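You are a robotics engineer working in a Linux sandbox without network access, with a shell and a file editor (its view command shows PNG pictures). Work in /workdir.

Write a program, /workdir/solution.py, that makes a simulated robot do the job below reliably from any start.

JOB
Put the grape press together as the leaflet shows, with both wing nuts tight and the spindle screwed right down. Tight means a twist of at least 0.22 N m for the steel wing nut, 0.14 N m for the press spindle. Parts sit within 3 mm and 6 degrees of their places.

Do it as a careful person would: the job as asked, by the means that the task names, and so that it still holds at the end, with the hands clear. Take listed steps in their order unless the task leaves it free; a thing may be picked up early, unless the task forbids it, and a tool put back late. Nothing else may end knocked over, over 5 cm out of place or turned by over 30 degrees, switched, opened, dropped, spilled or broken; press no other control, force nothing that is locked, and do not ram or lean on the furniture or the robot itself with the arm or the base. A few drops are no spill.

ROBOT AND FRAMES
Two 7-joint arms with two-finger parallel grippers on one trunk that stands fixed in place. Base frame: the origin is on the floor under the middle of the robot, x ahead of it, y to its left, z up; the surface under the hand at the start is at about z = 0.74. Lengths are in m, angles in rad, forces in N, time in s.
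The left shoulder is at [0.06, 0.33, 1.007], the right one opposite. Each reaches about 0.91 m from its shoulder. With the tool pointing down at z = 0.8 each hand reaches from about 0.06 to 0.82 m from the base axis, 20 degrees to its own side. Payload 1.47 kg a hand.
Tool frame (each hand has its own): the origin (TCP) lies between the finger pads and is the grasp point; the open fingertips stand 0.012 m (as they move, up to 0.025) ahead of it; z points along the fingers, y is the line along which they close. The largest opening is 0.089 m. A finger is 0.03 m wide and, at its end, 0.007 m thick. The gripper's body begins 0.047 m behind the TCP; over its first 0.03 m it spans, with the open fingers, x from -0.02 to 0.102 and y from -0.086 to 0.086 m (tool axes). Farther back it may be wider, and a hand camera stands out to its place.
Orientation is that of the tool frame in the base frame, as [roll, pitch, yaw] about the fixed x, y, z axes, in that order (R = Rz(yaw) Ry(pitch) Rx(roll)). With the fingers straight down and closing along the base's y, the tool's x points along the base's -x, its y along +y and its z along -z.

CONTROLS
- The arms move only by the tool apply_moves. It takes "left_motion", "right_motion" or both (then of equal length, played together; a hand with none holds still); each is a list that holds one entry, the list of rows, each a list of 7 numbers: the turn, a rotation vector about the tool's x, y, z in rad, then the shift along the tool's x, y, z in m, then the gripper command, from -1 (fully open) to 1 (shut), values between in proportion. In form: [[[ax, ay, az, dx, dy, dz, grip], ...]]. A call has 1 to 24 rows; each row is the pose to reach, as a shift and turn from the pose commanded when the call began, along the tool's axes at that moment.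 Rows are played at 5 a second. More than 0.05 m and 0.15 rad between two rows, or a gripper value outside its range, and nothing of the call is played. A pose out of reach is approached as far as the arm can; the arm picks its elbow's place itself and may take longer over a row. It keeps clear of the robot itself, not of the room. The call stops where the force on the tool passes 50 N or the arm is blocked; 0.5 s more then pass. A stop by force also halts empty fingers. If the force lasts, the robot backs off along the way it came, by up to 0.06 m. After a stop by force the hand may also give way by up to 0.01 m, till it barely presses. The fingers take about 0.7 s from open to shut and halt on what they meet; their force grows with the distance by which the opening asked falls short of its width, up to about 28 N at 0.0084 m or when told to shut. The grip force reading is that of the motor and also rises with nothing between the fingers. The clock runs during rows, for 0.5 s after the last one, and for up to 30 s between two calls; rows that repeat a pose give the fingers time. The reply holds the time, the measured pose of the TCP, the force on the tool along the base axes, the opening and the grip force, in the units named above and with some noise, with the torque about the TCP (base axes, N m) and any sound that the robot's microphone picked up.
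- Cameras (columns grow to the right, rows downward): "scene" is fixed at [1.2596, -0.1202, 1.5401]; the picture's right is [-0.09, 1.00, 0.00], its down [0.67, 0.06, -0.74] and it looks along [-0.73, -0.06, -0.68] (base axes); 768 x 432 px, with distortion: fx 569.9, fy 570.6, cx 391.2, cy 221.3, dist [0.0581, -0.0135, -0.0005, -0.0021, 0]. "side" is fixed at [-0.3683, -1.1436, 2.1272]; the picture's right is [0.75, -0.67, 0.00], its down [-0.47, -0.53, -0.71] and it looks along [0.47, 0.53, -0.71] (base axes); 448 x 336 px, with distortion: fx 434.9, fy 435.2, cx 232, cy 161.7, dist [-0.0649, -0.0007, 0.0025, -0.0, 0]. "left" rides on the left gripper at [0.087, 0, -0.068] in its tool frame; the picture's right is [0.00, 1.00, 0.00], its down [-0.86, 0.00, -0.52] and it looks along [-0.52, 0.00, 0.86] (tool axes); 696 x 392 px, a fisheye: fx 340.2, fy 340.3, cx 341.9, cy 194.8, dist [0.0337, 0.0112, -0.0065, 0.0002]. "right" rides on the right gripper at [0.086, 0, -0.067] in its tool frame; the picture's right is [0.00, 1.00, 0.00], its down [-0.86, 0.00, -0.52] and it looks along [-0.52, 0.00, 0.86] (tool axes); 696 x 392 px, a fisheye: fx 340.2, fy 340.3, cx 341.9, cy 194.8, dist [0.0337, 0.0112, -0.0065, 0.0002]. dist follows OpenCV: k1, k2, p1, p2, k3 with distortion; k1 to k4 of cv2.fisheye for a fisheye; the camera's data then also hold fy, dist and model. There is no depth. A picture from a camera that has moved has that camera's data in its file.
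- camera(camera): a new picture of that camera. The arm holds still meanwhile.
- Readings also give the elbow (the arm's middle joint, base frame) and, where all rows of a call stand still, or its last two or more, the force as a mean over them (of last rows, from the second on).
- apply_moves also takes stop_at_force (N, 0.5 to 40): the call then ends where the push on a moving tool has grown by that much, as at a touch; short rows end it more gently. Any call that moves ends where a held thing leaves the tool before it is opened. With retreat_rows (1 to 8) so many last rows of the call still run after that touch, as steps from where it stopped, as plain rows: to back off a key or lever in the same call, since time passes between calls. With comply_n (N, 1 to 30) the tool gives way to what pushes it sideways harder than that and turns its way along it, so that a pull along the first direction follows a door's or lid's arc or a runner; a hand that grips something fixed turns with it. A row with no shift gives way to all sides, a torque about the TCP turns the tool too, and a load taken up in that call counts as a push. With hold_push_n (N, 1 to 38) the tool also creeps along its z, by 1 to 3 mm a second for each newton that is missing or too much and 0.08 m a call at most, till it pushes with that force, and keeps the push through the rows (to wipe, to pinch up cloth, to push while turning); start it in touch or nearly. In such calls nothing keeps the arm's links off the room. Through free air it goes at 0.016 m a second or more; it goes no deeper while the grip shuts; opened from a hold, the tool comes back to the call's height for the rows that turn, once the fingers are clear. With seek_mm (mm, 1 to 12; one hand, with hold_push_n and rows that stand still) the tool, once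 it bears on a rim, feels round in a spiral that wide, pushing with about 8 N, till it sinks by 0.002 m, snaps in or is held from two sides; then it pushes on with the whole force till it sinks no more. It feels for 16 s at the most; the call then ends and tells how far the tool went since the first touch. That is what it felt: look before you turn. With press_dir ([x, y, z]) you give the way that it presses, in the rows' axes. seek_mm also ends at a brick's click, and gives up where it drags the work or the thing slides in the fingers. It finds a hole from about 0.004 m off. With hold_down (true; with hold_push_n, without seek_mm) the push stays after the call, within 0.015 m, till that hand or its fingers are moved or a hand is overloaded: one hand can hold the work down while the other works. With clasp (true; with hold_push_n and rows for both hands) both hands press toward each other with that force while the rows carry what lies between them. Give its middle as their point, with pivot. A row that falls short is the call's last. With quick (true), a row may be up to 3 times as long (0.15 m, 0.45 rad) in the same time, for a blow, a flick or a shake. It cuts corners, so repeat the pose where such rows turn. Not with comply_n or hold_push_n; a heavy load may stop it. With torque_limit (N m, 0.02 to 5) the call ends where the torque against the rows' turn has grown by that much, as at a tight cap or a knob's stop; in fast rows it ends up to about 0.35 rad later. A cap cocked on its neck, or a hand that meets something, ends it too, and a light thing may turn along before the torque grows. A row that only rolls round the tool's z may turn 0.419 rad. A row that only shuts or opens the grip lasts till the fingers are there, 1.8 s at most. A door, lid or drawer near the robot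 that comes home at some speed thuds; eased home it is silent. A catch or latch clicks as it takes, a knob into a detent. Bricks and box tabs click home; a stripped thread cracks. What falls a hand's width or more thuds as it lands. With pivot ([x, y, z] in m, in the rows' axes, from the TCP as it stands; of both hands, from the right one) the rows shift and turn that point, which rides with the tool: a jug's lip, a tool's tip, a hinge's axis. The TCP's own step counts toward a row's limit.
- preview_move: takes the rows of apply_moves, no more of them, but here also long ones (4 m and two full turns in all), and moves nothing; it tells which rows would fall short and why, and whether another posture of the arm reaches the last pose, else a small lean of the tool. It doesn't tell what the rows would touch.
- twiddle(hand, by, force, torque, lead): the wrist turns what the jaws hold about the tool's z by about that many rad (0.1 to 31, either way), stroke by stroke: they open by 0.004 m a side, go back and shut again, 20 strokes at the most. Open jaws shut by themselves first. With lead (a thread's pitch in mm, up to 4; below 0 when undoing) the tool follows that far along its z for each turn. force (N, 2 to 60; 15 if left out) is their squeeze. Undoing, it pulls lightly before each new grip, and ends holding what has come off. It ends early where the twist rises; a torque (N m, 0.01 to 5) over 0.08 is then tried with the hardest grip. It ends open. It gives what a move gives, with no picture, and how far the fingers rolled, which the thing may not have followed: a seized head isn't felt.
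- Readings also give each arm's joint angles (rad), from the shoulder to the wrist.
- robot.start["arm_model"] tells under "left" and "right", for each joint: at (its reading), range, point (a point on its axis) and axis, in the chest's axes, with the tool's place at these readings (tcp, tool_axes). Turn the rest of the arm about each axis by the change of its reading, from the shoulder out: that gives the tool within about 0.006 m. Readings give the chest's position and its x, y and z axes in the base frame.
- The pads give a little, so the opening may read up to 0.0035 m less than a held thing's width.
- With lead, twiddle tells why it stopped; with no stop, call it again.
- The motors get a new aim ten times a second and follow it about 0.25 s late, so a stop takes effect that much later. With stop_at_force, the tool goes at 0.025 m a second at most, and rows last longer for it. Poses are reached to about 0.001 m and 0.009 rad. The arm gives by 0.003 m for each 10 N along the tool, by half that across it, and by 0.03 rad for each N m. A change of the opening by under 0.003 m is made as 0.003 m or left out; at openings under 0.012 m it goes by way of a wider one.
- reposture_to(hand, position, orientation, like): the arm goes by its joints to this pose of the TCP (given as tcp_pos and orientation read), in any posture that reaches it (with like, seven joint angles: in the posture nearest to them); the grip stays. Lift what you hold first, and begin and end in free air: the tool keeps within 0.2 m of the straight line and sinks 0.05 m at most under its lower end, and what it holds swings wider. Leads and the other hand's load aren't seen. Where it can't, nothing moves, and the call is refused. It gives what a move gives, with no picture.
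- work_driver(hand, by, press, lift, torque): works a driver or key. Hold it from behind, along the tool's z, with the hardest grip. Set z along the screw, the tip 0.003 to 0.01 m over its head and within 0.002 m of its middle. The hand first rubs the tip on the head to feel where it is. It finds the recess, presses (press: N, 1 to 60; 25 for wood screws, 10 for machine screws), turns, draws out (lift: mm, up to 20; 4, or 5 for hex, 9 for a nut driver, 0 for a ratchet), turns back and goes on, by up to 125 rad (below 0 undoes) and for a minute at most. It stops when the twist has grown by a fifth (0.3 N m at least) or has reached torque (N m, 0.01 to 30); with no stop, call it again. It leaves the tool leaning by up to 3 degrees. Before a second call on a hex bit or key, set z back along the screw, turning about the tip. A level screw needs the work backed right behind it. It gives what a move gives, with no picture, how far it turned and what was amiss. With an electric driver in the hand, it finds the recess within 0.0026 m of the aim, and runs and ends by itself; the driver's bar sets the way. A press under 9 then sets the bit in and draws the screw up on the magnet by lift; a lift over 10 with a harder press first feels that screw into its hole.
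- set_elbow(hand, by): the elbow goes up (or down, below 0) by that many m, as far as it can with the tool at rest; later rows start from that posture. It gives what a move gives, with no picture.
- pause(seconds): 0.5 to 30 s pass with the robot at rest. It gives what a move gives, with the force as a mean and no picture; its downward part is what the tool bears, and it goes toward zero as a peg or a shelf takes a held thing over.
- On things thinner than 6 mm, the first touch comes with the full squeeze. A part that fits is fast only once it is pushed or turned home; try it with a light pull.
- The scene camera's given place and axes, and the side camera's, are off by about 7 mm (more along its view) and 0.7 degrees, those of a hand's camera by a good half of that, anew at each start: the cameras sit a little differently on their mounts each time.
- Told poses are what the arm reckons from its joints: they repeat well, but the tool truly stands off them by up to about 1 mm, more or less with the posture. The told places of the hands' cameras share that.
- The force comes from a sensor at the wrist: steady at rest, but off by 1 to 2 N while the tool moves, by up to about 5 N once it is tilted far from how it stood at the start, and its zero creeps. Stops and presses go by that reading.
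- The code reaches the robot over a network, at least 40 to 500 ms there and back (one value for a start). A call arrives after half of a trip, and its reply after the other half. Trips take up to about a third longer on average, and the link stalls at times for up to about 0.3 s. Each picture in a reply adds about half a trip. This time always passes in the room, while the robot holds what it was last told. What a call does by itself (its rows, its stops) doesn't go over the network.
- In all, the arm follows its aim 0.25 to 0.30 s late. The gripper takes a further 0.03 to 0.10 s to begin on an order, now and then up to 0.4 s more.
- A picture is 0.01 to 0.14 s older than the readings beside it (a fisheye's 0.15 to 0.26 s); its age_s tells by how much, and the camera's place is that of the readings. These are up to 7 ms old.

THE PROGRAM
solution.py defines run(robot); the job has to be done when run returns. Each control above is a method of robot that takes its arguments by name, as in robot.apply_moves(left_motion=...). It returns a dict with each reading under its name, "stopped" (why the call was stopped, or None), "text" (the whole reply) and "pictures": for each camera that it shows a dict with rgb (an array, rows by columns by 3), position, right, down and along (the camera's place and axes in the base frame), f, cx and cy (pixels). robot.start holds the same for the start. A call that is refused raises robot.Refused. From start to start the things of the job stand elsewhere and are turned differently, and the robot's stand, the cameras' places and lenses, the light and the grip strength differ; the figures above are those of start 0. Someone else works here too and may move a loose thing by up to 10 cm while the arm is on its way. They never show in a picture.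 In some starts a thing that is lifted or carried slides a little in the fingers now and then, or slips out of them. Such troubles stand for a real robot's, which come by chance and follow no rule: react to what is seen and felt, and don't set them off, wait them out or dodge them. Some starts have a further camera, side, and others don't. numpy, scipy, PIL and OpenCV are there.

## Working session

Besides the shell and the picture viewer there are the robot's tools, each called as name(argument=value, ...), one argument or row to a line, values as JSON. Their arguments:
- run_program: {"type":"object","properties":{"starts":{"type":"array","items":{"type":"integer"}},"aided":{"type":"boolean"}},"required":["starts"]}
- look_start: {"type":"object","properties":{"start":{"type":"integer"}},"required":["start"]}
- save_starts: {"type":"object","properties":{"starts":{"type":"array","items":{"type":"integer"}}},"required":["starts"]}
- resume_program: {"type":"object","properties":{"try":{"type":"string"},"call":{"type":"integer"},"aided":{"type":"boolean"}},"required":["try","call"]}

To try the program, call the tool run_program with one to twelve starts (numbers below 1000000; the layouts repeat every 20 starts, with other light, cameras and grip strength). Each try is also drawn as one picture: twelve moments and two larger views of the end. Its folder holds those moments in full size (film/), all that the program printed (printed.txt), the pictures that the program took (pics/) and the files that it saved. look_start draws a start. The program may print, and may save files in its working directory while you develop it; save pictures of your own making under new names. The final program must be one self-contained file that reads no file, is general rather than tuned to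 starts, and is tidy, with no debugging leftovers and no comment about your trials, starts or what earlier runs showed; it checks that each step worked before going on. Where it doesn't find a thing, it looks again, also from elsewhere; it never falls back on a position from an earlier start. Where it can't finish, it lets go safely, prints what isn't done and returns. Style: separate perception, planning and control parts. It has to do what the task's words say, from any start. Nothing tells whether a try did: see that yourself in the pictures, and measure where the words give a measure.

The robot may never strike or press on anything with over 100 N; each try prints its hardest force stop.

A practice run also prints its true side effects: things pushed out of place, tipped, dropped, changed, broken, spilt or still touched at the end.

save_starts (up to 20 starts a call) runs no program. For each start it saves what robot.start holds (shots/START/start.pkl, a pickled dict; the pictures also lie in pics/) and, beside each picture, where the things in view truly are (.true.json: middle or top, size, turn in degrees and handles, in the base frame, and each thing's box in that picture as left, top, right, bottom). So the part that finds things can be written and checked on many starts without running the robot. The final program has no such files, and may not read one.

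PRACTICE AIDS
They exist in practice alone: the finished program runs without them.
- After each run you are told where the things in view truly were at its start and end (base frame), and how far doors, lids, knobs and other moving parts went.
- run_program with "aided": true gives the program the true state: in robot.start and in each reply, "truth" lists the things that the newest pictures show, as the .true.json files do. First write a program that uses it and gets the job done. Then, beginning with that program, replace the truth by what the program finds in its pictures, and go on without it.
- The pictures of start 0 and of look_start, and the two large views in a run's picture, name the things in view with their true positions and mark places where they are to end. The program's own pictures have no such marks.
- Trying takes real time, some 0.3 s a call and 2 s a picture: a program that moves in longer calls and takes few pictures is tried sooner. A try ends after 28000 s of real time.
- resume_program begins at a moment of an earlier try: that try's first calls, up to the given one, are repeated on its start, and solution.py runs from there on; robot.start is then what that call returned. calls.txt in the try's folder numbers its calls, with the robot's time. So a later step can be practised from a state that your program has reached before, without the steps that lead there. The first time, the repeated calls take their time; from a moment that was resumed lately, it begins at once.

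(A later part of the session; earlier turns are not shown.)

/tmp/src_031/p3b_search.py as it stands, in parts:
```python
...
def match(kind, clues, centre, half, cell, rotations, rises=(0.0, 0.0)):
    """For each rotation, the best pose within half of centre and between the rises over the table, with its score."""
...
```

```bash
cd /workdir; cat src/p5b_handling.py
```

```text
# ======================================================================================================================
# Control: looking, taking, carrying, setting down and screwing
# ======================================================================================================================

TOUCH = 5.0                 # the force at which a guarded move stops
CLEAR = 0.028               # how far the hand rises to come clear of a grip
STROKE_END = 1.25           # the wrist's roll at which a screwing stroke ends
ALOFT = TABLE + 0.34        # the tool's height at which the arm may go by its joints


class Hands:
    """Both arms, one at work at a time. Its load is not in the scene, and has its pose in the tool's frame."""

    def __init__(self, arms, scene):
        self.arms, self.scene, self.planner = arms, scene, Planner(arms, scene)
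        self.arm, self.load, self.grip = arms[0], None, None

    @staticmethod
    def parking(arm):
        return facing((0.4, math.copysign(0.55, arm.kinematics.shoulder[1]), ALOFT), math.pi)

    def make_ready(self):
        for arm in self.arms:
            arm.reposture(self.parking(arm))

    def park(self):
        """Takes the hand up and aside, and sets the arm into its plain posture."""
        arm = self.arm
        if arm.tool[2, 3] < ALOFT - 0.01:
            aloft = arm.kinematics.drawn_in(facing((*arm.tool[:2, 3], ALOFT), heading_of(arm.tool)))
            if not self.move(self.planner.way(arm, aloft, self.load)) and arm.tool[2, 3] < ALOFT - 0.08:
                raise Trouble("the %s arm does not come up" % arm.side)
        arm.reposture(self.parking(arm))

    def use(self, arm):
        if arm is not self.arm:
            self.park()
        self.arm = arm

    def over(self, tool, rise):
        return self.arm.kinematics.drawn_in(shift(z=rise) @ tool)

    def move(self, poses, **options):
        """Runs the tool through the poses, and notices a load that slips out. Tells whether it got to the end."""
        through = self.arm.play(poses, **options)
        if self.load and ("left the tool" in (self.arm.stopped or "") or self.arm.opening < 0.4 * self.grip.width):
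            raise Trouble("the %s slipped out of the fingers" % self.unload().kind.name)
        return through

    def travel(self, goal):
        """Goes to a pose over whatever is in the way; by way of the parking place if the arm has twisted itself."""
        arm = self.arm
        if arm.kinematics.cramped(arm.joints) or (abs(arm.joints[2]) > 1.1 and not self.load):
            note("    re-park", arm.side, arm.joints)
            self.park()
        if not self.move(self.planner.way(arm, goal, self.load) + [goal] * 2):
            raise Trouble("the %s arm did not get through" % arm.side)

    def free(self):
        """Puts down what the hand holds, and takes it up from wherever a move has left it."""
        arm = self.arm
        if self.load:
            spot = self.planner.parking_spot(arm, self.load.kind, self.grip)
            return self.let_go() if spot is None else self.set_down(spot)
        if arm.asked_opening == 0:
            arm.set_opening(max(arm.opening + 2 * GAP, 0.02))
        if arm.tool[2, 3] < TABLE + 0.25:
            arm.play(between(arm.aim, self.over(arm.aim, CLEAR)), stop_at_force=3 * TOUCH)

    def look(self):
        view = self.arm.look()
        view.screens += placed(self.load.kind.solids, view.tool @ self.load.frame) if self.load else []
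        return view

    def look_at(self, target, distance, heading, floor):
        self.travel(self.planner.viewpoint(self.arm, target, distance, heading, floor, self.load))
        return self.look()

    def look_around(self, target, arm=None):
        """Three views of a point from close by."""
        self.use(arm or self.arms[int(np.argmax(self.planner.slack(target)))])
        if not self.load:
            self.arm.asked_opening = FULL_OPENING
        ahead = self.arm.kinematics.bearing(target) + math.pi
        return [self.look_at(target, 0.24, ahead + swing, 0.12) for swing in (-2.1, 0, 2.1)]

    def sweep(self, offset):
        """Views of the whole table, from over the tallest thing on it."""
        views = []
        for arm, rows in zip(self.arms, ((0.42, 0.2, -0.02), (-0.54, -0.32, -0.1))):
            self.use(arm)
            arm.asked_opening, swing = FULL_OPENING, math.copysign(math.pi / 2, arm.kinematics.shoulder[1])
            for index, (heading, x) in enumerate(((math.pi + swing, 0.56), (math.pi, 0.62), (math.pi - swing, 0.56))):
                views += [self.look_at(np.array([x, y, TABLE]) + offset, 0.39, heading, 0.28) for y in rows[::(-1) ** index]]
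        return views

    def come_down(self, tool, slow):
        """Goes straight down to the pose, slowly for the last stretch. Gives how far above it a touch stopped the hand."""
        top = max(self.arm.aim[2, 3] - tool[2, 3] - 0.01, slow)
        rises = np.r_[np.arange(top, slow + 0.002, -0.01), np.linspace(slow, 0, 1 + math.ceil(slow / 0.0025)), 0]
        poses = [self.arm.aim] + [self.over(tool, rise) if rise > CLEAR else shift(z=rise) @ tool for rise in rises]
        self.move([step for start, end in zip(poses, poses[1:]) for step in between(start, end)], stop_at_force=TOUCH)
        return self.arm.tool[2, 3] - tool[2, 3]

    def pinch(self, tool, grip, name):
        """Comes down to a grip and shuts the fingers on it."""
        arm = self.arm
        gap = self.come_down(tool, 0.012)
        if gap < 0.003:
            if arm.stopped:
                self.move([shift(z=0.0015) @ arm.aim])
            arm.set_opening(0.0)
        note("    pinch gap %.4f width %.4f" % (gap, arm.opening), arm.force)
        if gap >= 0.003 or not grip.least < arm.opening < grip.width + 0.003:
            self.planner.spent.append(tool)
            raise Trouble("the fingers did not get hold of the " + name)

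    def grasp(self, move):
        """Looks at the thing from over it, and grips it."""
        thing, grip = move.thing, move.grip
        self.use(move.arm)
        self.arm.asked_opening = grip.opening
        self.travel(self.over(thing.frame @ move.turn @ grip.tool, HOVER))
        rating, frame = find_closely(self.scene, self.look(), thing)
        note("  take", thing.kind.name, self.arm.side, "grip", grip in thing.kind.grips and thing.kind.grips.index(grip), "cost %.1f rating %.2f" % (move.cost, rating), "moved", 1000 * (frame - thing.frame)[:3, 3], "t", self.arm.reply["time"], "j3 %.1f" % self.arm.joints[2], "call", self.arm.robot.n)
        if rating < FAINT:
            self.planner.spent.append(thing.frame @ move.turn @ grip.tool)
            raise Trouble("the %s is not where it was" % thing.kind.name)
        thing.frame = frame
        self.pinch(frame @ move.turn @ grip.tool, grip, thing.kind.name)
        self.scene.things.remove(thing)
        self.load, self.grip, thing.frame = thing, grip, inverse(grip.tool)

    def take(self, move):
        self.grasp(move)
        if self.load.kind is YOKE:
            self.unwedge()
        self.move([self.over(self.arm.aim, CLEAR)])

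    def unwedge(self):
        """Turns a yoke that hangs askew on the posts level about its upper end: lifted as it hangs, it would jam there."""
        start = self.arm.aim
        frame = start @ self.load.frame
        if lowest_point(YOKE, frame) > POST_SHOULDER:
            top = max(carry(frame, [POST_Y * X, -POST_Y * X]), key=lambda end: end[2])
            level = pose(top, turned(np.cross(frame[:3, 2], Z))) @ pose(-top)
            self.move(between(start, level @ start, 0.003), stop_at_force=3 * TOUCH)
            note("    unwedge", frame[2, :3], self.arm.force, self.arm.torque, self.arm.opening)

    def draw_out(self, goal):
        """Draws the load up out of its neighbours, gently since it may be caught there, and puts it down in the open."""
        start, name = self.arm.aim, self.load.kind.name
        rise = self.planner.obstacles().lift(start @ self.load.frame, self.load.kind.bounds[None], 0.015)
        if not self.move(between(start, self.over(start, max(rise, CLEAR)), 0.01), stop_at_force=2 * TOUCH):
            self.planner.spent += [start] * 2
            self.come_down(start, 0.01)
            self.let_go()
            raise Trouble("the %s is caught" % name)
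        self.set_down(goal)

    def unload(self):
        thing, self.load = self.load, None
        thing.frame = self.arm.tool @ thing.frame
        self.scene.things.append(thing)
        return thing

    def let_go(self):
        """Opens the fingers and draws them back: along themselves, where they grip the thing from its side."""
        arm = self.arm
        self.unload()
        arm.set_opening(self.grip.opening)
        away = [arm.aim @ shift(z=-0.04)] if self.grip.tool[2, 2] > -0.8 else [self.over(arm.aim, rise) for rise in (CLEAR / 2, HOVER)]
        self.move(away + away[-1:])

    def hold_over(self, goal, rise):
        self.travel(self.over(goal @ inverse(self.load.frame), rise))
        return self.see_load()

    def see_load(self):
        """Sees how the load sits in the fingers. Gives the view."""
        view = self.arm.look()
        support, frame = find_in_hand(view, self.load.kind, self.load.frame)
        note("    in hand %.2f" % support, 1000 * (frame - inverse(self.grip.tool))[:3, 3], rotation_vector(frame @ self.grip.tool))
        if support > 0.4:
            self.load.frame = frame
        view.screens += placed(self.load.kind.solids, view.tool @ self.load.frame)
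        return view

    def set_down(self, goal):
        """Puts the load on the table."""
        canted = goal @ self.grip.cant if goal[2, 2] > 0.9 else goal
        self.hold_over(canted, 0.03)
        self.come_down(shift(z=-0.0015) @ canted @ inverse(self.load.frame), 0.008)
        thing = self.load
        self.planner.spent.append(canted @ self.grip.tool)
        self.let_go()
        thing.frame, thing.seen_close = goal, thing.seen_close and not thing.kind.shiny

    def insert(self, goal, seat):
        """Puts the load into its seat, feeling for the opening where it catches."""
        arm, base = self.arm, self.scene.base
        place = inverse(base.frame) @ goal
        for enough in (0.65, 0.45, 0.45):
            view = self.hold_over(base.frame @ place, seat.rise)
            frame, support = self.scene.refine([base], [view], (0.002, 0.002, 0.0003, 0, 0, 0.005))[0]
            note("    base %.2f" % support, 1000 * (frame - base.frame)[:3, 3])
            if support < enough or apart(frame, base.frame) > 0.0035:
                follow_carriers(self.scene, self.look_around(base.middle, arm), base.middle, [base])
                continue
            self.scene.move(base, shift(z=TABLE - frame[2, 3]) @ frame)
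            tool = shift(z=-0.001) @ frame @ place @ inverse(self.load.frame)
            gap, seated = self.come_down(tool, seat.mouth + 0.004), max(seat.mouth / 2, 0.004)
            note("    lowered gap %.4f" % gap, arm.force)
            if seated < gap < seat.mouth + 0.005:
                self.move([arm.aim] * 2, hold_push_n=TOUCH, seek_mm=seat.seek_mm, press_dir=(-arm.aim[2, :3]).tolist())
                arm.aim, gap = arm.tool, arm.tool[2, 3] - tool[2, 3]
                if gap > 0.002:
                    gap = self.come_down(shift(z=-gap) @ arm.tool, min(gap, seat.mouth))
                note("    sought gap %.4f" % gap, arm.force)
            if gap <= seated:
                return self.let_go()
            self.move([self.over(arm.aim, 0.01)])
        raise Trouble("the %s does not go into its place" % self.load.kind.name)

    def drag(self, drag):
        """Draws a thing along under the shut fingertips."""
        self.use(drag.arm)
        arm, start = self.arm, drag.start
        arm.asked_opening = 0.0
        self.travel(self.over(start, HOVER))
        self.planner.spent.append(start)
        gap = self.come_down(shift(z=-0.004) @ start, 0.012)
        note("  drag", drag.thing.kind.name, drag.way, "gap %.4f" % gap, arm.force)
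        if arm.stopped and gap < 0.01:
            self.move(between(arm.aim, pose(drag.way) @ arm.aim, 0.005), hold_push_n=0.8 * TOUCH, press_dir=(-arm.aim[2, :3]).tolist())
            arm.aim, drag.thing.frame = arm.tool, pose(drag.way) @ drag.thing.frame
        self.move([self.over(arm.aim, rise) for rise in (0.003, CLEAR)])

    def wind_back(self, seat):
        """Readies the arm that is to screw the seat's part. Gives the tool's pose for its first stroke."""
        arm, tool = self.planner.winding(seat.thing.frame, seat.thread.grip)
        if tool is None:
            raise Trouble("no arm reaches the " + seat.kind.name)
        self.use(arm)
        arm.asked_opening = seat.thread.grip.opening
        return tool

    def screw(self, seat, tool):
        """Turns the seat's part down its thread, half a turn at a time, till it is tight or should long have been."""
        arm, thread = self.arm, seat.thread
        if self.come_down(tool, 0.012) > 0.004:
            raise Trouble("the fingers do not get down to the " + seat.kind.name)
        for _ in range(6 + math.ceil(2 * thread.travel / thread.pitch)):
            force, torque = arm.force, arm.torque
            arm.set_opening(0.0)
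            self.check_hold(seat)
            if not seat.started:
                tool = self.start_thread(seat, tool)
            angle = max(STROKE_END - arm.roll, 0.5)
            rows = math.ceil(angle / (0.4 if seat.height > 2 * thread.pitch else 0.14))
            pressed = tool @ shift(z=thread.pitch * angle / (2 * math.pi) + 0.0003)
            stroke = [pressed @ turn(Z, angle * row / rows) for row in range(rows + 1)]
            through = not seat.tight and self.move(stroke, torque_limit=0.1)
            note("    stroke h %.4f w %.4f" % (seat.height, arm.opening), arm.force - force, arm.torque - torque, "j7 %.2f" % arm.roll, through)
            twist = 0.0 if through else self.tighten(thread.twist, torque)
            seat.tight = twist >= thread.twist
            rolled = wrap(rotation_vector(inverse(tool) @ arm.aim)[2] - angle / 2) + angle / 2
            sink = min(thread.pitch * rolled / (2 * math.pi), seat.height)
            seat.height -= sink
            side = np.clip(0.00007 * (arm.force - force) * (1, 1, 0), -0.001, 0.001) if through and angle > 2 else np.zeros(3)
            arm.set_opening(thread.opening)
            if seat.tight:
                print("The %s is tightened to %.2f N m." % (seat.kind.name, twist))
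                return
            back = math.pi if arm.roll - math.pi > -2.2 else 0.0
            tool = pose(side - Z * sink) @ tool @ turn(Z, rolled - back)
            self.move(arm.aim @ turn(Z, -back * row / 8) for row in range(1, 9))
            arm.asked_opening = thread.grip.opening
            self.move([tool] * 2)
        seat.started = False

    def check_hold(self, seat):
        if abs(self.arm.opening - seat.thread.grip.width) > 0.003:
            raise Trouble("the fingers have no hold of the " + seat.kind.name)

    def start_thread(self, seat, tool):
        """Lifts a part that has slid past the start of its thread, and lowers it gently till it bears. Gives the tool's pose there."""
        self.move(between(tool, shift(z=seat.thread.travel + 0.006) @ tool, 0.001), stop_at_force=0.6 * TOUCH)
        gap = self.come_down(tool, max(self.arm.tool[2, 3] - tool[2, 3], 0.001))
        note("    start thread gap %.4f" % gap, self.arm.force)
        self.check_hold(seat)
        seat.started, seat.height = True, np.clip(gap, 0, seat.thread.travel)
        return shift(z=gap) @ tool

    def tighten(self, wanted, zero):
        """Turns on in small steps till the wanted twist is reached, or the wrist has to wind back. Gives the twist."""
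        arm = self.arm
        self.move([arm.aim] * 2)
        while True:
            twist = float((zero - arm.torque) @ arm.aim[:3, 2])
            note("      twist %.2f j7 %.2f w %.4f" % (twist, arm.roll, arm.opening))
            if twist >= wanted or arm.roll > STROKE_END + 0.9:
                return twist
            if not self.move([arm.aim @ turn(Z, np.clip((wanted - twist) / 2, 0.03, 0.1))] * 3):
                raise Trouble("the wrist does not turn on")
```

```bash
cd /workdir; cat t67.py; python3 t67.py 2>&1 | tail -40; grep -n "Seat(" -A3 src/p2_models.py | head -80
```

```text
import glob,re,collections,numpy as np
G=collections.defaultdict(list); R=collections.defaultdict(list)
for f in sorted(glob.glob('runs/02[89]_*/notes.txt')+glob.glob('runs/03[01]_*/notes.txt')):
    k=None; first=False
    for l in open(f):
        m=re.match(r'  take (\w+)',l)
        if m: k=m.group(1)
        m=re.match(r'    lowered gap (\S+)',l)
        if m: G[k].append(float(m.group(1))); first=True
        m=re.match(r'    seated\? (\S+)',l)
        if m and first: R[k].append(float(m.group(1))); first=False
        if 'TROUBLE' in l: first=False
for k in G:
    g=np.sort(G[k])*1000; print(k,len(g),'gap top',g[-12:].round(1),'| rating low',np.sort(R[k])[:10])
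plate 26 gap top [ 3.4  3.4  3.6  3.8  3.8  3.9  4.   4.1  4.2  4.3  4.4 10. ] | rating low [0.56 0.7  0.74 0.75 0.75 0.76 0.76 0.76 0.76 0.77]
stave 322 gap top [18.  18.4 18.4 18.5 18.5 22.3 69.7 69.9 69.9 70.1 81.4 83.4] | rating low [0.36 0.4  0.4  0.4  0.42 0.42 0.43 0.44 0.44 0.45]
hoop 23 gap top [-0.  -0.   0.   0.   0.1  0.1  0.1  0.1  0.4  0.4  0.5  0.8] | rating low [0.29 0.68 0.68 0.68 0.69 0.69 0.69 0.7  0.7  0.71]
collar 63 gap top [68.8 69.  69.1 69.1 69.2 69.2 69.2 69.2 69.3 69.3 69.4 69.6] | rating low [0.59 0.59 0.61 0.62 0.63 0.64 0.64 0.64 0.65 0.65]
yoke 26 gap top [ 0.7  0.7  0.8  0.9  1.   1.4  2.2  2.3 16.1 19.1 22.4 22.8] | rating low [0.58 0.58 0.6  0.6  0.61 0.61 0.62 0.62 0.62 0.62]
wing 47 gap top [3.9 4.3 5.3 5.4 5.7 6.  6.5 6.6 7.1 7.5 7.8 9.2] | rating low [0.5  0.53 0.54 0.54 0.54 0.54 0.55 0.55 0.56 0.57]
spindle 21 gap top [ 0.9  1.   1.1  1.2  1.2  1.3  1.3  1.4  2.3  2.8  3.9 44.4] | rating low [0.46 0.5  0.51 0.53 0.53 0.54 0.54 0.54 0.55 0.55]
311:    pockets = [Seat(STAVE, turn(Z, angle) @ shift(POCKET_RADIUS, 0, BASE_FLOOR) @ turn(Z, math.pi / 2), STAVE_GRIPS, 0.1, 0.019)
312-               for angle in np.radians(np.arange(-75, 285, 30))]
313-    posts = [shift(y=side * POST_Y) for side in (1, -1)]
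314-    yoke = POST_SHOULDER + COLLAR_HEIGHT
--
316:    return [[Seat(PLATE, shift(z=BASE_FLOOR), PLATE_GRIPS, 0.04, 0.019)], pockets[:6], pockets[6:],
317:            [Seat(HOOP, shift(z=BASE_FLOOR + STAVE_HEIGHT - HOOP_SKIRT), HOOP_GRIPS, 0.03, 0.006, 0.011)],
318:            [Seat(COLLAR, post @ shift(z=POST_SHOULDER), COLLAR_GRIPS, 0.078, POST_TIP - POST_SHOULDER) for post in posts],
319:            [Seat(YOKE, shift(z=yoke) @ turn(Z, math.pi / 2), YOKE_GRIPS, 0.048, POST_TIP - yoke)],
320:            [Seat(NUT, post @ shift(z=yoke + YOKE_HEIGHT), [WING_GRIP], 0.028, 0.0085, stud.travel, stud) for post in posts],
321:            [Seat(SPINDLE, shift(z=yoke + HUB_HEIGHT - 0.058), SPINDLE_GRIPS, 0.054, 0.044, 0.018, hub, 4)]]
```

```bash
cd /workdir; cat src/p0_head.py src/p2_models.py
```

```text
"""Assembles the grape press in the leaflet's order: plate, staves, hoop, collars, yoke, wing nuts, spindle.

The file has five parts: geometry, models of the things, perception, planning and control; the job's steps come last.
"""
import itertools
import math

import cv2
import numpy as np
from scipy.optimize import least_squares
from scipy.spatial import cKDTree
from scipy.spatial.transform import Rotation


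# ======================================================================================================================
# Models: the hand, and the things of the job (in metres; each thing stands on z = 0 of its own frame)
# ======================================================================================================================

TABLE = 0.74
UPRIGHT = np.eye(4)
GREY, WARM, RED = range(3)
FULL_OPENING = 0.0888
GAP = 0.0045                # between a pad and a thing, while the hand comes and goes

POST_Y = 0.106
POST_TIP = 0.1725
POST_SHOULDER = 0.11
POCKET_RADIUS = 0.058
POCKET_MOUTH = 0.0487
BASE_FLOOR = 0.03
FOOT_RADIUS = 0.08
STAVE_HEIGHT = 0.085
HOOP_SKIRT = 0.013
COLLAR_HEIGHT = 0.03
YOKE_HEIGHT = 0.016
HUB_HEIGHT = 0.022
SLOTS = [shift(x, y, 0.014) for x in (-0.048, 0, 0.048) for y in (-0.03, 0.03)]


def fingertip(opening):
    """How far the fingertips stand ahead of the TCP: the fingers swing on links."""
    return -0.03 + math.sqrt(0.055 ** 2 - (opening / 2 - 0.0089) ** 2)


def hand_boxes(opening, tip):
    """The hand as boxes in the tool's frame, each as its lowest and its highest corner."""
    half = opening / 2
    finger = np.array([((-0.015, half, tip - 0.04), (0.015, half + 0.007, tip)),
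                       ((-0.012, half, tip - 0.04), (0.012, half + 0.013, tip - 0.01)),
                       ((-0.018, half, -0.06), (0.018, half + 0.021, tip - 0.035)),
                       ((-0.012, half, -0.08), (0.012, half + 0.047, tip - 0.062))])
    body = np.array([((-0.02, -0.052, -0.07), (0.02, 0.052, -0.047)),
                     ((-0.039, -0.052, -0.16), (0.039, 0.052, -0.07)),
                     ((-0.054, -0.018, -0.125), (0, 0.018, -0.083)),
                     ((0.03, -0.016, -0.135), (0.09, 0.016, -0.09)),
                     ((0.074, -0.016, -0.105), (0.112, 0.016, -0.06)),
                     ((-0.046, -0.046, -0.29), (0.046, 0.046, -0.16))])
    return np.concatenate([finger, np.sort(finger * (1, -1, 1), 1), body])


def finger_screens(opening):
    """What the fingers hide from the hand's own camera, with a margin."""
    boxes = hand_boxes(opening, fingertip(opening))[:9] + np.array([[-0.001], [0.001]])
    return [box(*corners.T) for corners in boxes]


class Grip:
    """A way to hold a thing: the tool's pose in the thing's frame.

    The pads close along closing on the point, which lies bite behind the fingertips and aside from their middle.
    The fingers point along toward, swung by lean about the closing line, away from the camera's side.
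    cant is how the thing is to be tipped when this grip stands it on the table, to keep the pads off the top.
    The fingers hold it if they halt at least or wider.
    """

    def __init__(self, point, closing, toward, width, bite, lean=0.0, aside=0.0, cost=0.0, cant=None, gap=GAP):
        axes = np.c_[np.cross(closing, toward), closing, toward] @ turned(-Y * lean)
        self.tool = pose(point, axes) @ shift(-aside, 0, bite - fingertip(width))
        self.width, self.cost, self.opening = width, cost, width + 2 * gap
        self.cant = np.eye(4) if cant is None else cant
        self.least = max(width - 0.003, 0.4 * width)
        self.boxes = hand_boxes(self.opening, fingertip(width))


class Kind:
    """A sort of thing: its solids and hue, the turns that leave it alike, its grips, and the ways it rests on a table.

    A thing that rolls is gripped alike however it has rolled. The highlights on a shiny one pass for edges.
    """

    def __init__(self, name, solids, hue, symmetry=1, grips=(), rests=(UPRIGHT,), step=0.004, reversible=False, rolls=False, shiny=False):
        self.name, self.solids, self.hue, self.step, self.reversible = name, solids, hue, step, reversible
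        self.symmetry, self.grips, self.rests, self.rolls, self.shiny = symmetry, list(grips), list(rests), rolls, shiny
        points = np.concatenate([solid.skin(step) for solid in solids])
        self.skin = points[np.unique(np.round(points / (0.7 * step)), axis=0, return_index=True)[1]]
        self.bounds = np.array([points.min(0), points.max(0)])
        self.middle = self.bounds.mean(0)
        self.radius = float(np.linalg.norm(points - self.middle, axis=1).max())
        self.girth = float(np.linalg.norm((points - self.middle)[:, :2], axis=1).max())
        self.turns = [turn(Z, 2 * math.pi * index / symmetry) for index in range(symmetry)]
        if reversible:
            self.turns += [like @ pose(2 * self.middle) @ turn(X, math.pi) for like in self.turns]
        self.core = few(self.skin + 0.002 * unit(self.middle - self.skin), 30)
        self.sketches = {}

    def sketch(self, eye):
        """Some points on the edges that show from about this eye, and their directions."""
        key = tuple(np.round(5 * unit(eye - self.middle)))
        if key not in self.sketches:
            points, along, _ = visible_edges(self.solids, self.middle + 0.3 * unit(np.array(key)), self.step * 0.75)
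            self.sketches[key] = few(points, 40 + int(400 * self.radius)), few(along, 40 + int(400 * self.radius))
        return self.sketches[key]

    def sides(self, frame):
        """The turns that bring each like side of a thing in this pose to the hand. They take the roll out of one that lies."""
        x, y, z = frame[2, :3]
        if not self.rolls or abs(z) > 0.7:
            return self.turns
        return [turn(Z, math.atan2(y, x) - math.pi / 2) @ like for like in self.turns if abs(like[0, 0]) > 0.999]

    def ups(self):
        """The thing's own directions that point up when it rests on a table without being overturned."""
        return np.array([(rest @ like)[2, :3] for rest in self.rests for like in self.turns if rest[2, 2] > -0.1])

    def distance(self, first, second):
        """How far the thing's farthest corner is apart in two poses."""
        corners = self.bounds[CORNERS, np.arange(3)]
        return min(np.linalg.norm(carry(first, corners) - carry(second @ like, corners), axis=1).max() for like in self.turns)

    def resting_turns(self, step, rests=None):
        """Rotations, about so many radians apart, in which the thing rests on a table."""
        spans = [(rest, 2 * math.pi / (self.symmetry if rest[2, 2] > 0.9 else 1 + self.reversible)) for rest in rests or self.rests]
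        return [turned(Z * yaw) @ rest[:3, :3] for rest, span in spans
                for yaw in np.linspace(0, span, math.ceil(span / step - 1e-6), endpoint=False)]

    def all_turns(self, arc):
        """Rotations that leave no point of the thing farther than about arc from the next one."""
        step, span = min(arc / self.radius, 0.5), 2 * math.pi / self.symmetry
        spins = np.linspace(0, span, math.ceil(span / max(min(arc / self.girth, 0.5), 0.27)), endpoint=False)
        return [turned(Z * yaw) @ turned(X * tilt) @ turned(Z * spin)
                for tilt in np.arange(0, math.pi / (1 + self.reversible) + step / 2, step)
                for yaw in np.linspace(0, 2 * math.pi, 1 + int(2 * math.pi * abs(math.sin(tilt)) / step), endpoint=False) for spin in spins]


def lying(height, dip=0.0):
    return shift(z=height) @ turn(X, math.pi / 2 + dip)


def twelve_sides(apothem):
    angles = np.arange(12) * math.pi / 6
    return np.c_[np.cos(angles), np.sin(angles)] * apothem / math.cos(math.pi / 12)


def base_solids():
    """The base's x points away from the spout."""
    solids = [Prism(twelve_sides(outer), BASE_FLOOR, POCKET_MOUTH, bore=inner / outer, lines="th")
              for inner, outer in ((0.0485, 0.0515), (0.0645, 0.0675))]
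    wedge = [(0.0545, -0.001), (0.0645, -0.0037), (0.0645, 0.0037), (0.0545, 0.001)]
    solids += [Prism(wedge, BASE_FLOOR, POCKET_MOUTH, turn(Z, index * math.pi / 6), lines="t") for index in range(12)]
    solids += [Cylinder(0.094, BASE_FLOOR, 0.0425, bore=0.0896, lines="thf"), Cylinder(0.094, 0.014, BASE_FLOOR, lines="b"),
               Cylinder(FOOT_RADIUS, 0, 0.014, lines=""), box((-0.118, -0.09), 0.011, (0.02, 0.036), lines="t")]
    for side in (1, -1):
        solids += [box(0.014, (side * 0.09, side * 0.12), (0.014, 0.031), lines="t"),
                   Cylinder(0.0078, 0.031, POST_SHOULDER, shift(y=side * POST_Y), lines="ts"),
                   Cylinder(0.0036, POST_SHOULDER, POST_TIP, shift(y=side * POST_Y), lines="ts")]
    return solids


def rack_solids():
    """A board with two rows of slots, between rails and blocks."""
    solids = [box(0.075, 0.05, (0, 0.012))]
    for side in (1, -1):
        solids += [box(0.066, (side * y - 0.0024, side * y + 0.0024), (0.012, 0.034), lines="tb") for y in (0.0204, 0.0396)]
        solids += [box(xs, (side * 0.0228, side * 0.0372), (0.012, 0.034), lines="t")
                   for xs in ((-0.066, -0.062), (-0.034, -0.014), (0.014, 0.034), (0.062, 0.066))]
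    return solids


def yoke_solids():
    solids = [Cylinder(0.0175, 0, HUB_HEIGHT, bore=0.0065)]
    for side in (1, -1):
        solids += [box((side * 0.013, side * 0.098), 0.011, (0, YOKE_HEIGHT), lines="tb"),
                   Cylinder(0.014, 0, YOKE_HEIGHT, shift(side * POST_Y), bore=0.005)]
    return solids


def nut_solids():
    wing = np.array([(8, 2), (21.5, 9.1), (24.4, 14.8), (23.9, 22.6), (18.1, 25.7), (11.1, 21.3), (7.4, 12.6)]) / 1000
    return [Cylinder(0.009, 0, 0.0125, bore=0.0049)] + [
        Prism(wing, -0.002, 0.002, turn(Z, angle) @ turn(X, math.pi / 2), lines="tb") for angle in (0, math.pi)]


def leaflet_solids():
    """A slanted sheet on a card, with its panels' frames, and rings that stand for its drawings."""
    slant = shift(z=0.004) @ turn(Y, -1.05)
    solids = [Prism([(0.004, 0), (0.18, 0), (0.145, 0.245)], -0.19, 0.19, turn(X, math.pi / 2), lines=""),
              box((0, 0.19), 0.21, (0, 0.003), lines=""), box((0, 0.3), 0.21, (-0.003, 0), slant, "t"),
              box((0.091, 0.18), 0.2, (0.0005, 0.0006), slant, "t")]
    drawings = [*itertools.product((0.125, 0.207), (0.148, 0.048, -0.052, -0.152)), (0.04, 0.15), (0.042, 0.022), (0.045, -0.128)]
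    return solids + [Cylinder(0.022, 0.0005, 0.0006, slant @ shift(*spot), bore=0.012, lines="th") for spot in drawings]


def from_above(point, closing, width, bite, leans, cost=0.0):
    return [Grip(point, closing, -Z, width, bite, lean, cost=cost + 2 * abs(lean)) for lean in leans]


def from_side(point, width, bite, leans=(0.0,), closing=X, cost=0.0):
    """Grips from above on a lying thing."""
    return [Grip(point, side * closing, np.cross(closing, Z), width, bite, lean, 0.02 * lean, cost + 2 * abs(lean))
            for lean in leans for side in (1, -1)]


def for_raising(point, width, bite, aside, closing=X, edge=0.0, tip=0.0):
    """Slanted grips on a lying thing, by a corner of the pads. They stand it up, tipped about an edge of its foot if need be."""
    cant = shift(y=-edge) @ turn(X, tip) @ shift(y=edge)
    return [Grip(point, side * closing, np.cross(closing, Z), width, bite, -side * 0.8, side * aside, 1 - 0.5 * side, cant)
            for side in (1, -1)]


def on_neck(height, depth, lean, cost, tilt=0.0):
    """Grips on the lying spindle's neck. The pads reach lowest at that height along it, so deep under its axis.

    lean swings the fingers toward its tip, tilt turns them about it.
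    """
    closing, toward = turned(Z * tilt) @ X, turned(Z * tilt) @ -Y
    return [Grip(Z * height + toward * depth, side * closing, toward, 0.02, 0.0, -side * lean, -side * np.sign(lean) * 0.015,
                 cost - 0.5 * side * lean) for side in (1, -1)]


LEANS = (0.0, -0.2, 0.2, -0.4, 0.4, -0.6)

BASE = Kind("base", base_solids(), RED)
LEAFLET = Kind("leaflet", leaflet_solids(), GREY, step=0.012)
STAND = Kind("stand", [box(0.03, 0.03, (0, 0.01)), Cylinder(0.016, 0.01, 0.075, bore=0.008, lines="tsh")], WARM, 4)
RACK = Kind("rack", rack_solids(), WARM, 2, step=0.005)

STAVE_GRIPS = from_above((0, 0, 0.079), Y, 0.01, 0.007, LEANS) + from_above((0, 0, 0.079), X, 0.024, 0.007, LEANS, 2.0)
STAVE = Kind("stave", [box(0.012, 0.005, (0, STAVE_HEIGHT))], WARM, 2,
             STAVE_GRIPS + for_raising((0, 0, 0.07), 0.024, 0.002, -0.0125) + for_raising((0, 0, 0.07), 0.01, 0.006, -0.009, Y)
             + from_side((0, 0, 0.0425), 0.024, 0.0035, cost=1.0) + from_side((0, 0, 0.068), 0.024, 0.0035, cost=1.5)
             + from_side((0, 0, 0.0425), 0.01, 0.005, closing=Y, cost=1.0),
             [UPRIGHT, lying(0.005), lying(0.012) @ turn(Z, math.pi / 2)], reversible=True)
FULL_RACK = Kind("rack of staves", RACK.solids + [solid for slot in SLOTS for solid in placed(STAVE.solids, slot)], WARM, 2)

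PLATE_GRIPS = from_above((0, 0, 0.054), Y, 0.023, 0.012, LEANS)
PLATE = Kind("plate", [Cylinder(0.047, 0, 0.012), Cylinder(0.0215, 0.012, 0.016, lines="t"),
                       Cylinder(0.0115, 0.016, 0.066, lines="ts")], WARM, 24, PLATE_GRIPS,
             [UPRIGHT, lying(0.0459, 0.58)], rolls=True)

HOOP_GRIPS = from_above((0, 0.0625, 0.01), Y, 0.016, 0.0075, (0.0,))
HOOP = Kind("hoop", [Cylinder(0.0705, HOOP_SKIRT, 0.016, bore=0.0558, lines="thf"),
                     Cylinder(0.0705, 0, HOOP_SKIRT, bore=0.067, lines="bs")], GREY, 24, HOOP_GRIPS)

COLLAR_GRIPS = from_above((0, 0, 0.02), Y, 0.022, 0.008, LEANS)
COLLAR = Kind("collar", [Cylinder(0.011, 0, COLLAR_HEIGHT, bore=0.005)], WARM, 24,
              COLLAR_GRIPS + for_raising((0, 0, 0.0235), 0.022, 0.006, -0.009, edge=0.011, tip=0.16)
              + from_side((0, 0, 0.015), 0.022, 0.005, LEANS[:5], cost=1.0),
              [UPRIGHT, lying(0.011)], reversible=True, rolls=True)

YOKE_GRIPS = [Grip((0, 0, 0.011), Y, -Z, 0.035, 0.007), Grip((0, 0, 0.013), Y, -Z, 0.035, 0.006, cost=1.0, gap=0.0025)]
YOKE = Kind("yoke", yoke_solids(), RED, 2, YOKE_GRIPS)

WING_GRIP = Grip((0, 0, 0.021), Y, -Z, 0.004, 0.003)
NUT = Kind("wing nut", nut_solids(), GREY, 2,
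           [WING_GRIP] + from_above((0, 0, 0.018), X, 0.049, 0.004, (0.0, -0.3, 0.3), 1.0)
           + for_raising((0, 0, 0.017), 0.049, 0.0055, -0.0098, edge=0.009, tip=0.3)
           + from_side((0, 0, 0.017), 0.049, 0.0045, (0.0, -0.25, 0.25, -0.49, 0.49))
           + [Grip((0, 0, 0.012), side * Z, -Y, 0.023, 0.0055, lean, cost=1.5) for side in (1, -1) for lean in (0.0, -0.15, 0.15)],
           [UPRIGHT, lying(0.009), lying(0.0138, 0.49)] + [lying(0.009) @ turn(Z, roll) for roll in (-0.29, 0.29)], 0.003)

HANDLE_GRIP = Grip((0, 0, 0.092), Y, -Z, 0.014, 0.005)
SPINDLE_GRIPS = on_neck(0.061, 0.0085, 0.85, 1.0)
SPINDLE = Kind("spindle", [Cylinder(0.0042, 0, 0.058, lines="bs"), Cylinder(0.01, 0.058, 0.084, lines="bs"),
                           box(0.026, 0.007, (0.084, 0.097))], GREY, 2,
               SPINDLE_GRIPS + on_neck(0.064, 0.0075, 0.0, 0.0) + on_neck(0.071, 0.0085, 0.35, 0.7) + on_neck(0.051, 0.0085, -0.35, 0.7)
               + on_neck(0.063, 0.0085, -0.85, 2.5) + on_neck(0.064, 0.0045, 0.0, 1.5, 0.2) + on_neck(0.064, 0.0045, 0.0, 1.5, -0.2),
               [lying(0.01)], rolls=True, shiny=True)

FINGERTIPS = Grip((0, 0, 0), Y, -Z, 0.0, 0.0, gap=0.0)


class Thread:
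    """How a thing is screwed: by which grip, how far the fingers open to pass it, its pitch, its way down, its last twist."""

    def __init__(self, grip, opening, pitch, travel, twist):
        self.grip, self.opening, self.pitch, self.travel, self.twist = grip, opening, pitch, travel, twist


class Seat:
    """A place in the press, as a pose in the base's frame, and how a thing is put there.

    The thing is brought to drop over its place. On the way it is looked at from rise higher, and may catch up to mouth higher;
    the opening is then felt for within seek_mm. On a thread, height is how far it has yet to go down, and started tells
    that the thread has taken it.
    """

    def __init__(self, kind, place, grips, rise, mouth, drop=0.0, thread=None, seek_mm=2):
        self.kind, self.place, self.grips, self.rise, self.mouth, self.drop = kind, place, grips, rise, mouth, drop
        self.thread, self.seek_mm = thread, seek_mm
        self.thing, self.height, self.attempts = None, 0.0, 0
        self.started = self.tight = self.done = False

    def holds(self, offset, higher=0.0):
        """Whether a thing with this pose in the place's frame sits in the seat, or at most so much higher."""
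        for like in self.kind.turns:
            frame = offset @ like
            x, y, z = carry(frame, self.kind.middle) - self.kind.middle
            if (math.hypot(x, y) < 0.003 and (-0.006 if self.thread else -0.004) < z < 0.004 + higher and frame[2, 2] > math.cos(0.1)
                    and (self.thread or abs(yaw_of(frame)) < 0.14)):
                return True
        return False

    def reckon(self, seen):
        """Sets height by the one that is seen. A thing not yet turned stands on the thread's start, or has slid right past it."""
        if not self.started:
            self.started = seen > self.thread.travel / 2
            seen = self.thread.travel * self.started
        self.height = float(np.clip(seen, 0, self.thread.travel))


def leaflet_steps():
    """The seats of each step; those of one step may be filled in any order. The first six pockets lie away from the spout."""
    pockets = [Seat(STAVE, turn(Z, angle) @ shift(POCKET_RADIUS, 0, BASE_FLOOR) @ turn(Z, math.pi / 2), STAVE_GRIPS, 0.1, 0.019)
               for angle in np.radians(np.arange(-75, 285, 30))]
    posts = [shift(y=side * POST_Y) for side in (1, -1)]
    yoke = POST_SHOULDER + COLLAR_HEIGHT
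    stud, hub = Thread(WING_GRIP, 0.06, 0.00125, 0.008, 0.33), Thread(HANDLE_GRIP, 0.064, 0.0025, 0.011, 0.2)
    return [[Seat(PLATE, shift(z=BASE_FLOOR), PLATE_GRIPS, 0.04, 0.019)], pockets[:6], pockets[6:],
            [Seat(HOOP, shift(z=BASE_FLOOR + STAVE_HEIGHT - HOOP_SKIRT), HOOP_GRIPS, 0.03, 0.006, 0.011)],
            [Seat(COLLAR, post @ shift(z=POST_SHOULDER), COLLAR_GRIPS, 0.078, POST_TIP - POST_SHOULDER) for post in posts],
            [Seat(YOKE, shift(z=yoke) @ turn(Z, math.pi / 2), YOKE_GRIPS, 0.048, POST_TIP - yoke)],
            [Seat(NUT, post @ shift(z=yoke + YOKE_HEIGHT), [WING_GRIP], 0.028, 0.0085, stud.travel, stud) for post in posts],
            [Seat(SPINDLE, shift(z=yoke + HUB_HEIGHT - 0.058), SPINDLE_GRIPS, 0.054, 0.044, 0.018, hub, 4)]]
```

```bash
cd /workdir; cat > t68.py <<'E'
import glob,re,collections,numpy as np
G=collections.defaultdict(list);S=collections.defaultdict(list)
for f in sorted(glob.glob('runs/02[5-9]_*/notes.txt')+glob.glob('runs/03[0-3]_*/notes.txt')):
    k=None
    for l in open(f):
        m=re.match(r'  take (\w+)',l)
        if m: k=m.group(1)
        m=re.match(r'    lowered gap (\S+)',l)
        if m: G[k].append(float(m.group(1)))
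        m=re.match(r'    sought gap (\S+)',l)
        if m: S[k].append(float(m.group(1)))
for k in G:
    g=np.sort(G[k])*1000
    print(k,len(g),'hist',dict(zip(*[x.tolist() for x in np.unique((g//3*3).astype(int),return_counts=True)])))
    g=np.sort(S[k])*1000
    print('   sought',len(g),dict(zip(*[x.tolist() for x in np.unique((g//3*3).astype(int),return_counts=True)])))
E
python3 t68.py
```

```text
plate 42 hist {0: 7, 3: 34, 9: 1}
   sought 1 {9: 1}
stave 574 hist {-3: 5, 0: 422, 3: 30, 6: 2, 9: 6, 12: 11, 15: 56, 18: 11, 21: 1, 69: 4, 81: 5, 84: 21}
   sought 85 {-6: 1, -3: 8, 0: 52, 3: 3, 6: 2, 9: 2, 12: 6, 15: 10, 18: 1}
hoop 42 hist {-3: 22, 0: 20}
   sought 0 {}
collar 106 hist {0: 62, 60: 32, 66: 1, 69: 11}
   sought 32 {0: 32}
yoke 45 hist {-3: 7, 0: 25, 3: 1, 15: 6, 18: 2, 21: 2, 27: 1, 30: 1}
   sought 11 {-3: 1, 0: 3, 3: 2, 15: 4, 21: 1}
wing 55 hist {-3: 2, 0: 36, 3: 8, 6: 8, 9: 1}
   sought 14 {-3: 7, 0: 7}
spindle 29 hist {-3: 6, 0: 20, 3: 1, 39: 1, 42: 1}
   sought 2 {-9: 1, 0: 1}
```

```bash
cd /workdir; grep -c "lowered gap 0.069\|lowered gap 0.068" runs/02[5-9]_*/notes.txt runs/03[0-3]_*/notes.txt | grep -v ":0"; f=$(grep -l "lowered gap 0.069" runs/03[0-3]_*/notes.txt runs/02[89]_*/notes.txt | head -1); grep -n -B8 -A3 "lowered gap 0.069" $f | head -70 | cut -c1-200
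```

```text
runs/029_start121/notes.txt:12
runs/031_start58/notes.txt:3
65-  located stave 0.38 [0.426 0.169 0.759] up [0.335 0.874 0.351] was [0.535 0.25  0.866] t 396.9
66-  carrier rack 0.43 [ 0.266 -0.272  0.   ]
67-  located stave 0.39 [0.525 0.267 0.74 ] up [ 0. -0.  1.] was [0.426 0.169 0.759] t 424.7
68-  take stave left grip 2 cost 2.0 rating 0.34 moved [-0.832 -2.567 -0.   ] t 433.7 j3 0.5 call 166
69-    pinch gap 0.0004 width 0.0100 [ 0.11 -0.2   0.28]
70-    in hand 0.85 [-8.794 -0.038  1.969] [-0.    -0.117 -0.003]
71-    base 0.77 [ 2.083 -0.954  0.397]
72-  [172] apply_moves stopped in row 4 (left hand): the force on the tool changed by as much 
73:    lowered gap 0.0697 [-0.1  0.   0.8]
74-    in hand 0.69 [-8.645 -0.24   1.895] [ 0.    -0.116 -0.018]
75-    base 0.74 [-0.764  0.122  0.229]
76-  [176] apply_moves stopped in row 4 (left hand): the force on the tool changed by as much 
77:    lowered gap 0.0699 [-0.1  0.1  0.8]
78-    in hand 0.69 [-8.67  -0.285  2.008] [ 0.001 -0.117 -0.016]
79-    base 0.74 [ 0.257 -0.212  0.044]
80-  [180] apply_moves stopped in row 4 (left hand): the force on the tool changed by as much 
81:    lowered gap 0.0699 [0.1 0.1 0.6]
82-TROUBLE the stave does not go into its place call 181 
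83-    in hand 0.97 [-9.374 -0.095  1.749] [ 0.001 -0.125 -0.005]
84-    set down gap -0.0004 [0.3 0.  0. ]
```

```bash
cd /workdir; grep -n "take\|lowered gap 0.06[89]\|TROUBLE\|located" runs/029_start121/notes.txt | tail -60 | cut -c1-200
```

```text
148:TROUBLE no grip reaches the hoop call 299
150:  located hoop 0.53 [0.676 0.007 0.846] up [-0.078  0.987  0.14 ] was [0.676 0.006 0.846] t 830.1
152:TROUBLE no grip reaches the hoop call 306
154:  located hoop 0.52 [0.676 0.006 0.846] up [-0.122  0.983  0.14 ] was [0.676 0.007 0.846] t 866.4
157:  take collar right grip 1 cost 1.7 rating 0.77 moved [-0.529  0.565 -0.   ] t 893.5 j3 0.0 call 317
162:    lowered gap 0.0692 [0.1 0.1 0.7]
166:    lowered gap 0.0692 [0.4 0.5 1.3]
170:    lowered gap 0.0691 [-0.1  0.3  0.7]
171:TROUBLE the collar does not go into its place call 332
174:  located collar 0.71 [ 0.691 -0.57   0.74 ] up [-0.  0.  1.] was [ 0.69 -0.57  0.74] t 946.1
175:  take collar right grip 1 cost 1.7 rating 0.77 moved [-0.459  0.114 -0.   ] t 954.0 j3 -0.1 call 345
179:TROUBLE the collar slipped out of the fingers call 351
180:  located collar 0.62 [ 0.655 -0.524  0.751] up [ 0.  1. -0.] was [ 0.686 -0.455  0.856] t 982.1
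181:  take collar right grip 1 cost 2.0 rating 0.78 moved [-1.324  0.282 -0.   ] t 988.7 j3 0.0 call 361
184:TROUBLE the collar slipped out of the fingers call 366
185:  located collar 0.73 [ 0.814 -0.304  0.74 ] up [0. 0. 1.] was [ 0.815 -0.309  0.768] t 1017.4
186:  take collar right grip 1 cost 1.9 rating 0.77 moved [-0.606  0.014 -0.   ] t 1024.4 j3 0.0 call 376
191:    lowered gap 0.0690 [-0.3  0.6  0.6]
195:    lowered gap 0.0694 [0.1 0.7 0.9]
199:    lowered gap 0.0691 [-0.4  1.1  0.9]
200:TROUBLE the collar does not go into its place call 391
203:  located collar 0.70 [ 0.771 -0.27   0.74 ] up [ 0. -0.  1.] was [ 0.77 -0.27  0.74] t 1072.4
204:  take collar right grip 1 cost 1.7 rating 0.75 moved [-0.648 -0.059 -0.   ] t 1079.9 j3 0.0 call 404
209:    lowered gap 0.0693 [-0.3  0.5  1.2]
213:    lowered gap 0.0693 [-0.2  0.8  0.8]
217:    lowered gap 0.0696 [-0.5  0.7  1.1]
218:TROUBLE the collar does not go into its place call 419
221:  located collar 0.69 [ 0.771 -0.269  0.74 ] up [-0.  0.  1.] was [ 0.77 -0.27  0.74] t 1128.3
222:  take collar right grip 1 cost 1.7 rating 0.73 moved [-0.443  0.289 -0.   ] t 1137.4 j3 -0.2 call 433
225:TROUBLE the collar slipped out of the fingers call 436
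226:  located collar 0.54 [ 0.786 -0.262  0.751] up [0. 1. 0.] was [ 0.771 -0.27   0.768] t 1161.2
227:  take collar right grip 6 cost 7.5 rating 0.67 moved [-0.423  1.086 -0.   ] t 1176.2 j3 0.6 call 446
232:  take collar right grip 1 cost 1.7 rating 0.68 moved [-0.291  0.337  0.   ] t 1201.4 j3 -0.2 call 456
237:    lowered gap 0.0688 [-1.1  0.4  0.8]
241:    lowered gap 0.0692 [-0.8  0.2  0.7]
245:    lowered gap 0.0692 [-1.4  0.4  0.9]
246:TROUBLE the collar does not go into its place call 471
250:  take collar right grip 6 cost 6.5 rating 0.68 moved [-0.006 -0.156 -0.   ] t 1244.9 j3 0.5 call 478
254:  take collar right grip 0 cost 0.3 rating 0.73 moved [ 1.181 -3.478 -0.   ] t 1265.7 j3 -0.1 call 488
263:  take yoke right grip 0 cost 0.2 rating 0.75 moved [0.29  0.042 0.   ] t 1298.1 j3 0.4 call 500
266:TROUBLE the yoke slipped out of the fingers call 505
267:  located yoke 0.66 [ 0.474 -0.021  0.74 ] up [0. 0. 1.] was [ 0.474 -0.02   0.768] t 1327.3
268:  take yoke right grip 0 cost 0.2 rating 0.74 moved [0.058 0.372 0.   ] t 1333.1 j3 0.3 call 516
278:TROUBLE the yoke slipped out of the fingers call 526
280:  located yoke 0.57 [ 0.67  -0.101  0.9  ] up [ 0.168 -0.043  0.985] was [ 0.674 -0.098  0.942] t 1388.0
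282:  take yoke right grip 0 cost 0.3 rating 0.66 moved [ 0.256  0.35  -0.   ] t 1421.7 j3 0.3 call 537
285:TROUBLE the yoke slipped out of the fingers call 541
287:  located yoke 0.58 [ 0.671 -0.101  0.9  ] up [ 0.166 -0.03   0.986] was [ 0.671 -0.101  0.942] t 1449.1
289:  take yoke right grip 0 cost 0.3 rating 0.68 moved [ 0.303  0.309 -0.   ] t 1482.8 j3 0.3 call 552
292:TROUBLE the yoke slipped out of the fingers call 556
294:  located yoke 0.59 [ 0.67  -0.101  0.9  ] up [ 0.165 -0.031  0.986] was [ 0.671 -0.1    0.953] t 1510.1
296:  take yoke right grip 0 cost 0.3 rating 0.69 moved [ 0.231  0.343 -0.   ] t 1543.8 j3 0.3 call 567
299:TROUBLE the yoke slipped out of the fingers call 571
301:  located yoke 0.58 [ 0.668 -0.101  0.9  ] up [ 0.165 -0.04   0.986] was [ 0.672 -0.1    0.953] t 1572.1
303:  take yoke right grip 0 cost 0.3 rating 0.68 moved [ 0.178  0.114 -0.   ] t 1605.8 j3 0.3 call 582
306:TROUBLE the yoke slipped out of the fingers call 586
308:  located yoke 0.59 [ 0.668 -0.102  0.9  ] up [ 0.166 -0.04   0.985] was [ 0.669 -0.1    0.946] t 1633.5
310:  take yoke right grip 0 cost 0.3 rating 0.67 moved [ 0.32  -0.054 -0.   ] t 1667.2 j3 0.3 call 597
313:TROUBLE the yoke slipped out of the fingers call 601
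315:  located yoke 0.58 [ 0.667 -0.102  0.9  ] up [ 0.165 -0.026  0.986] was [ 0.669 -0.101  0.953] t 1695.0
```

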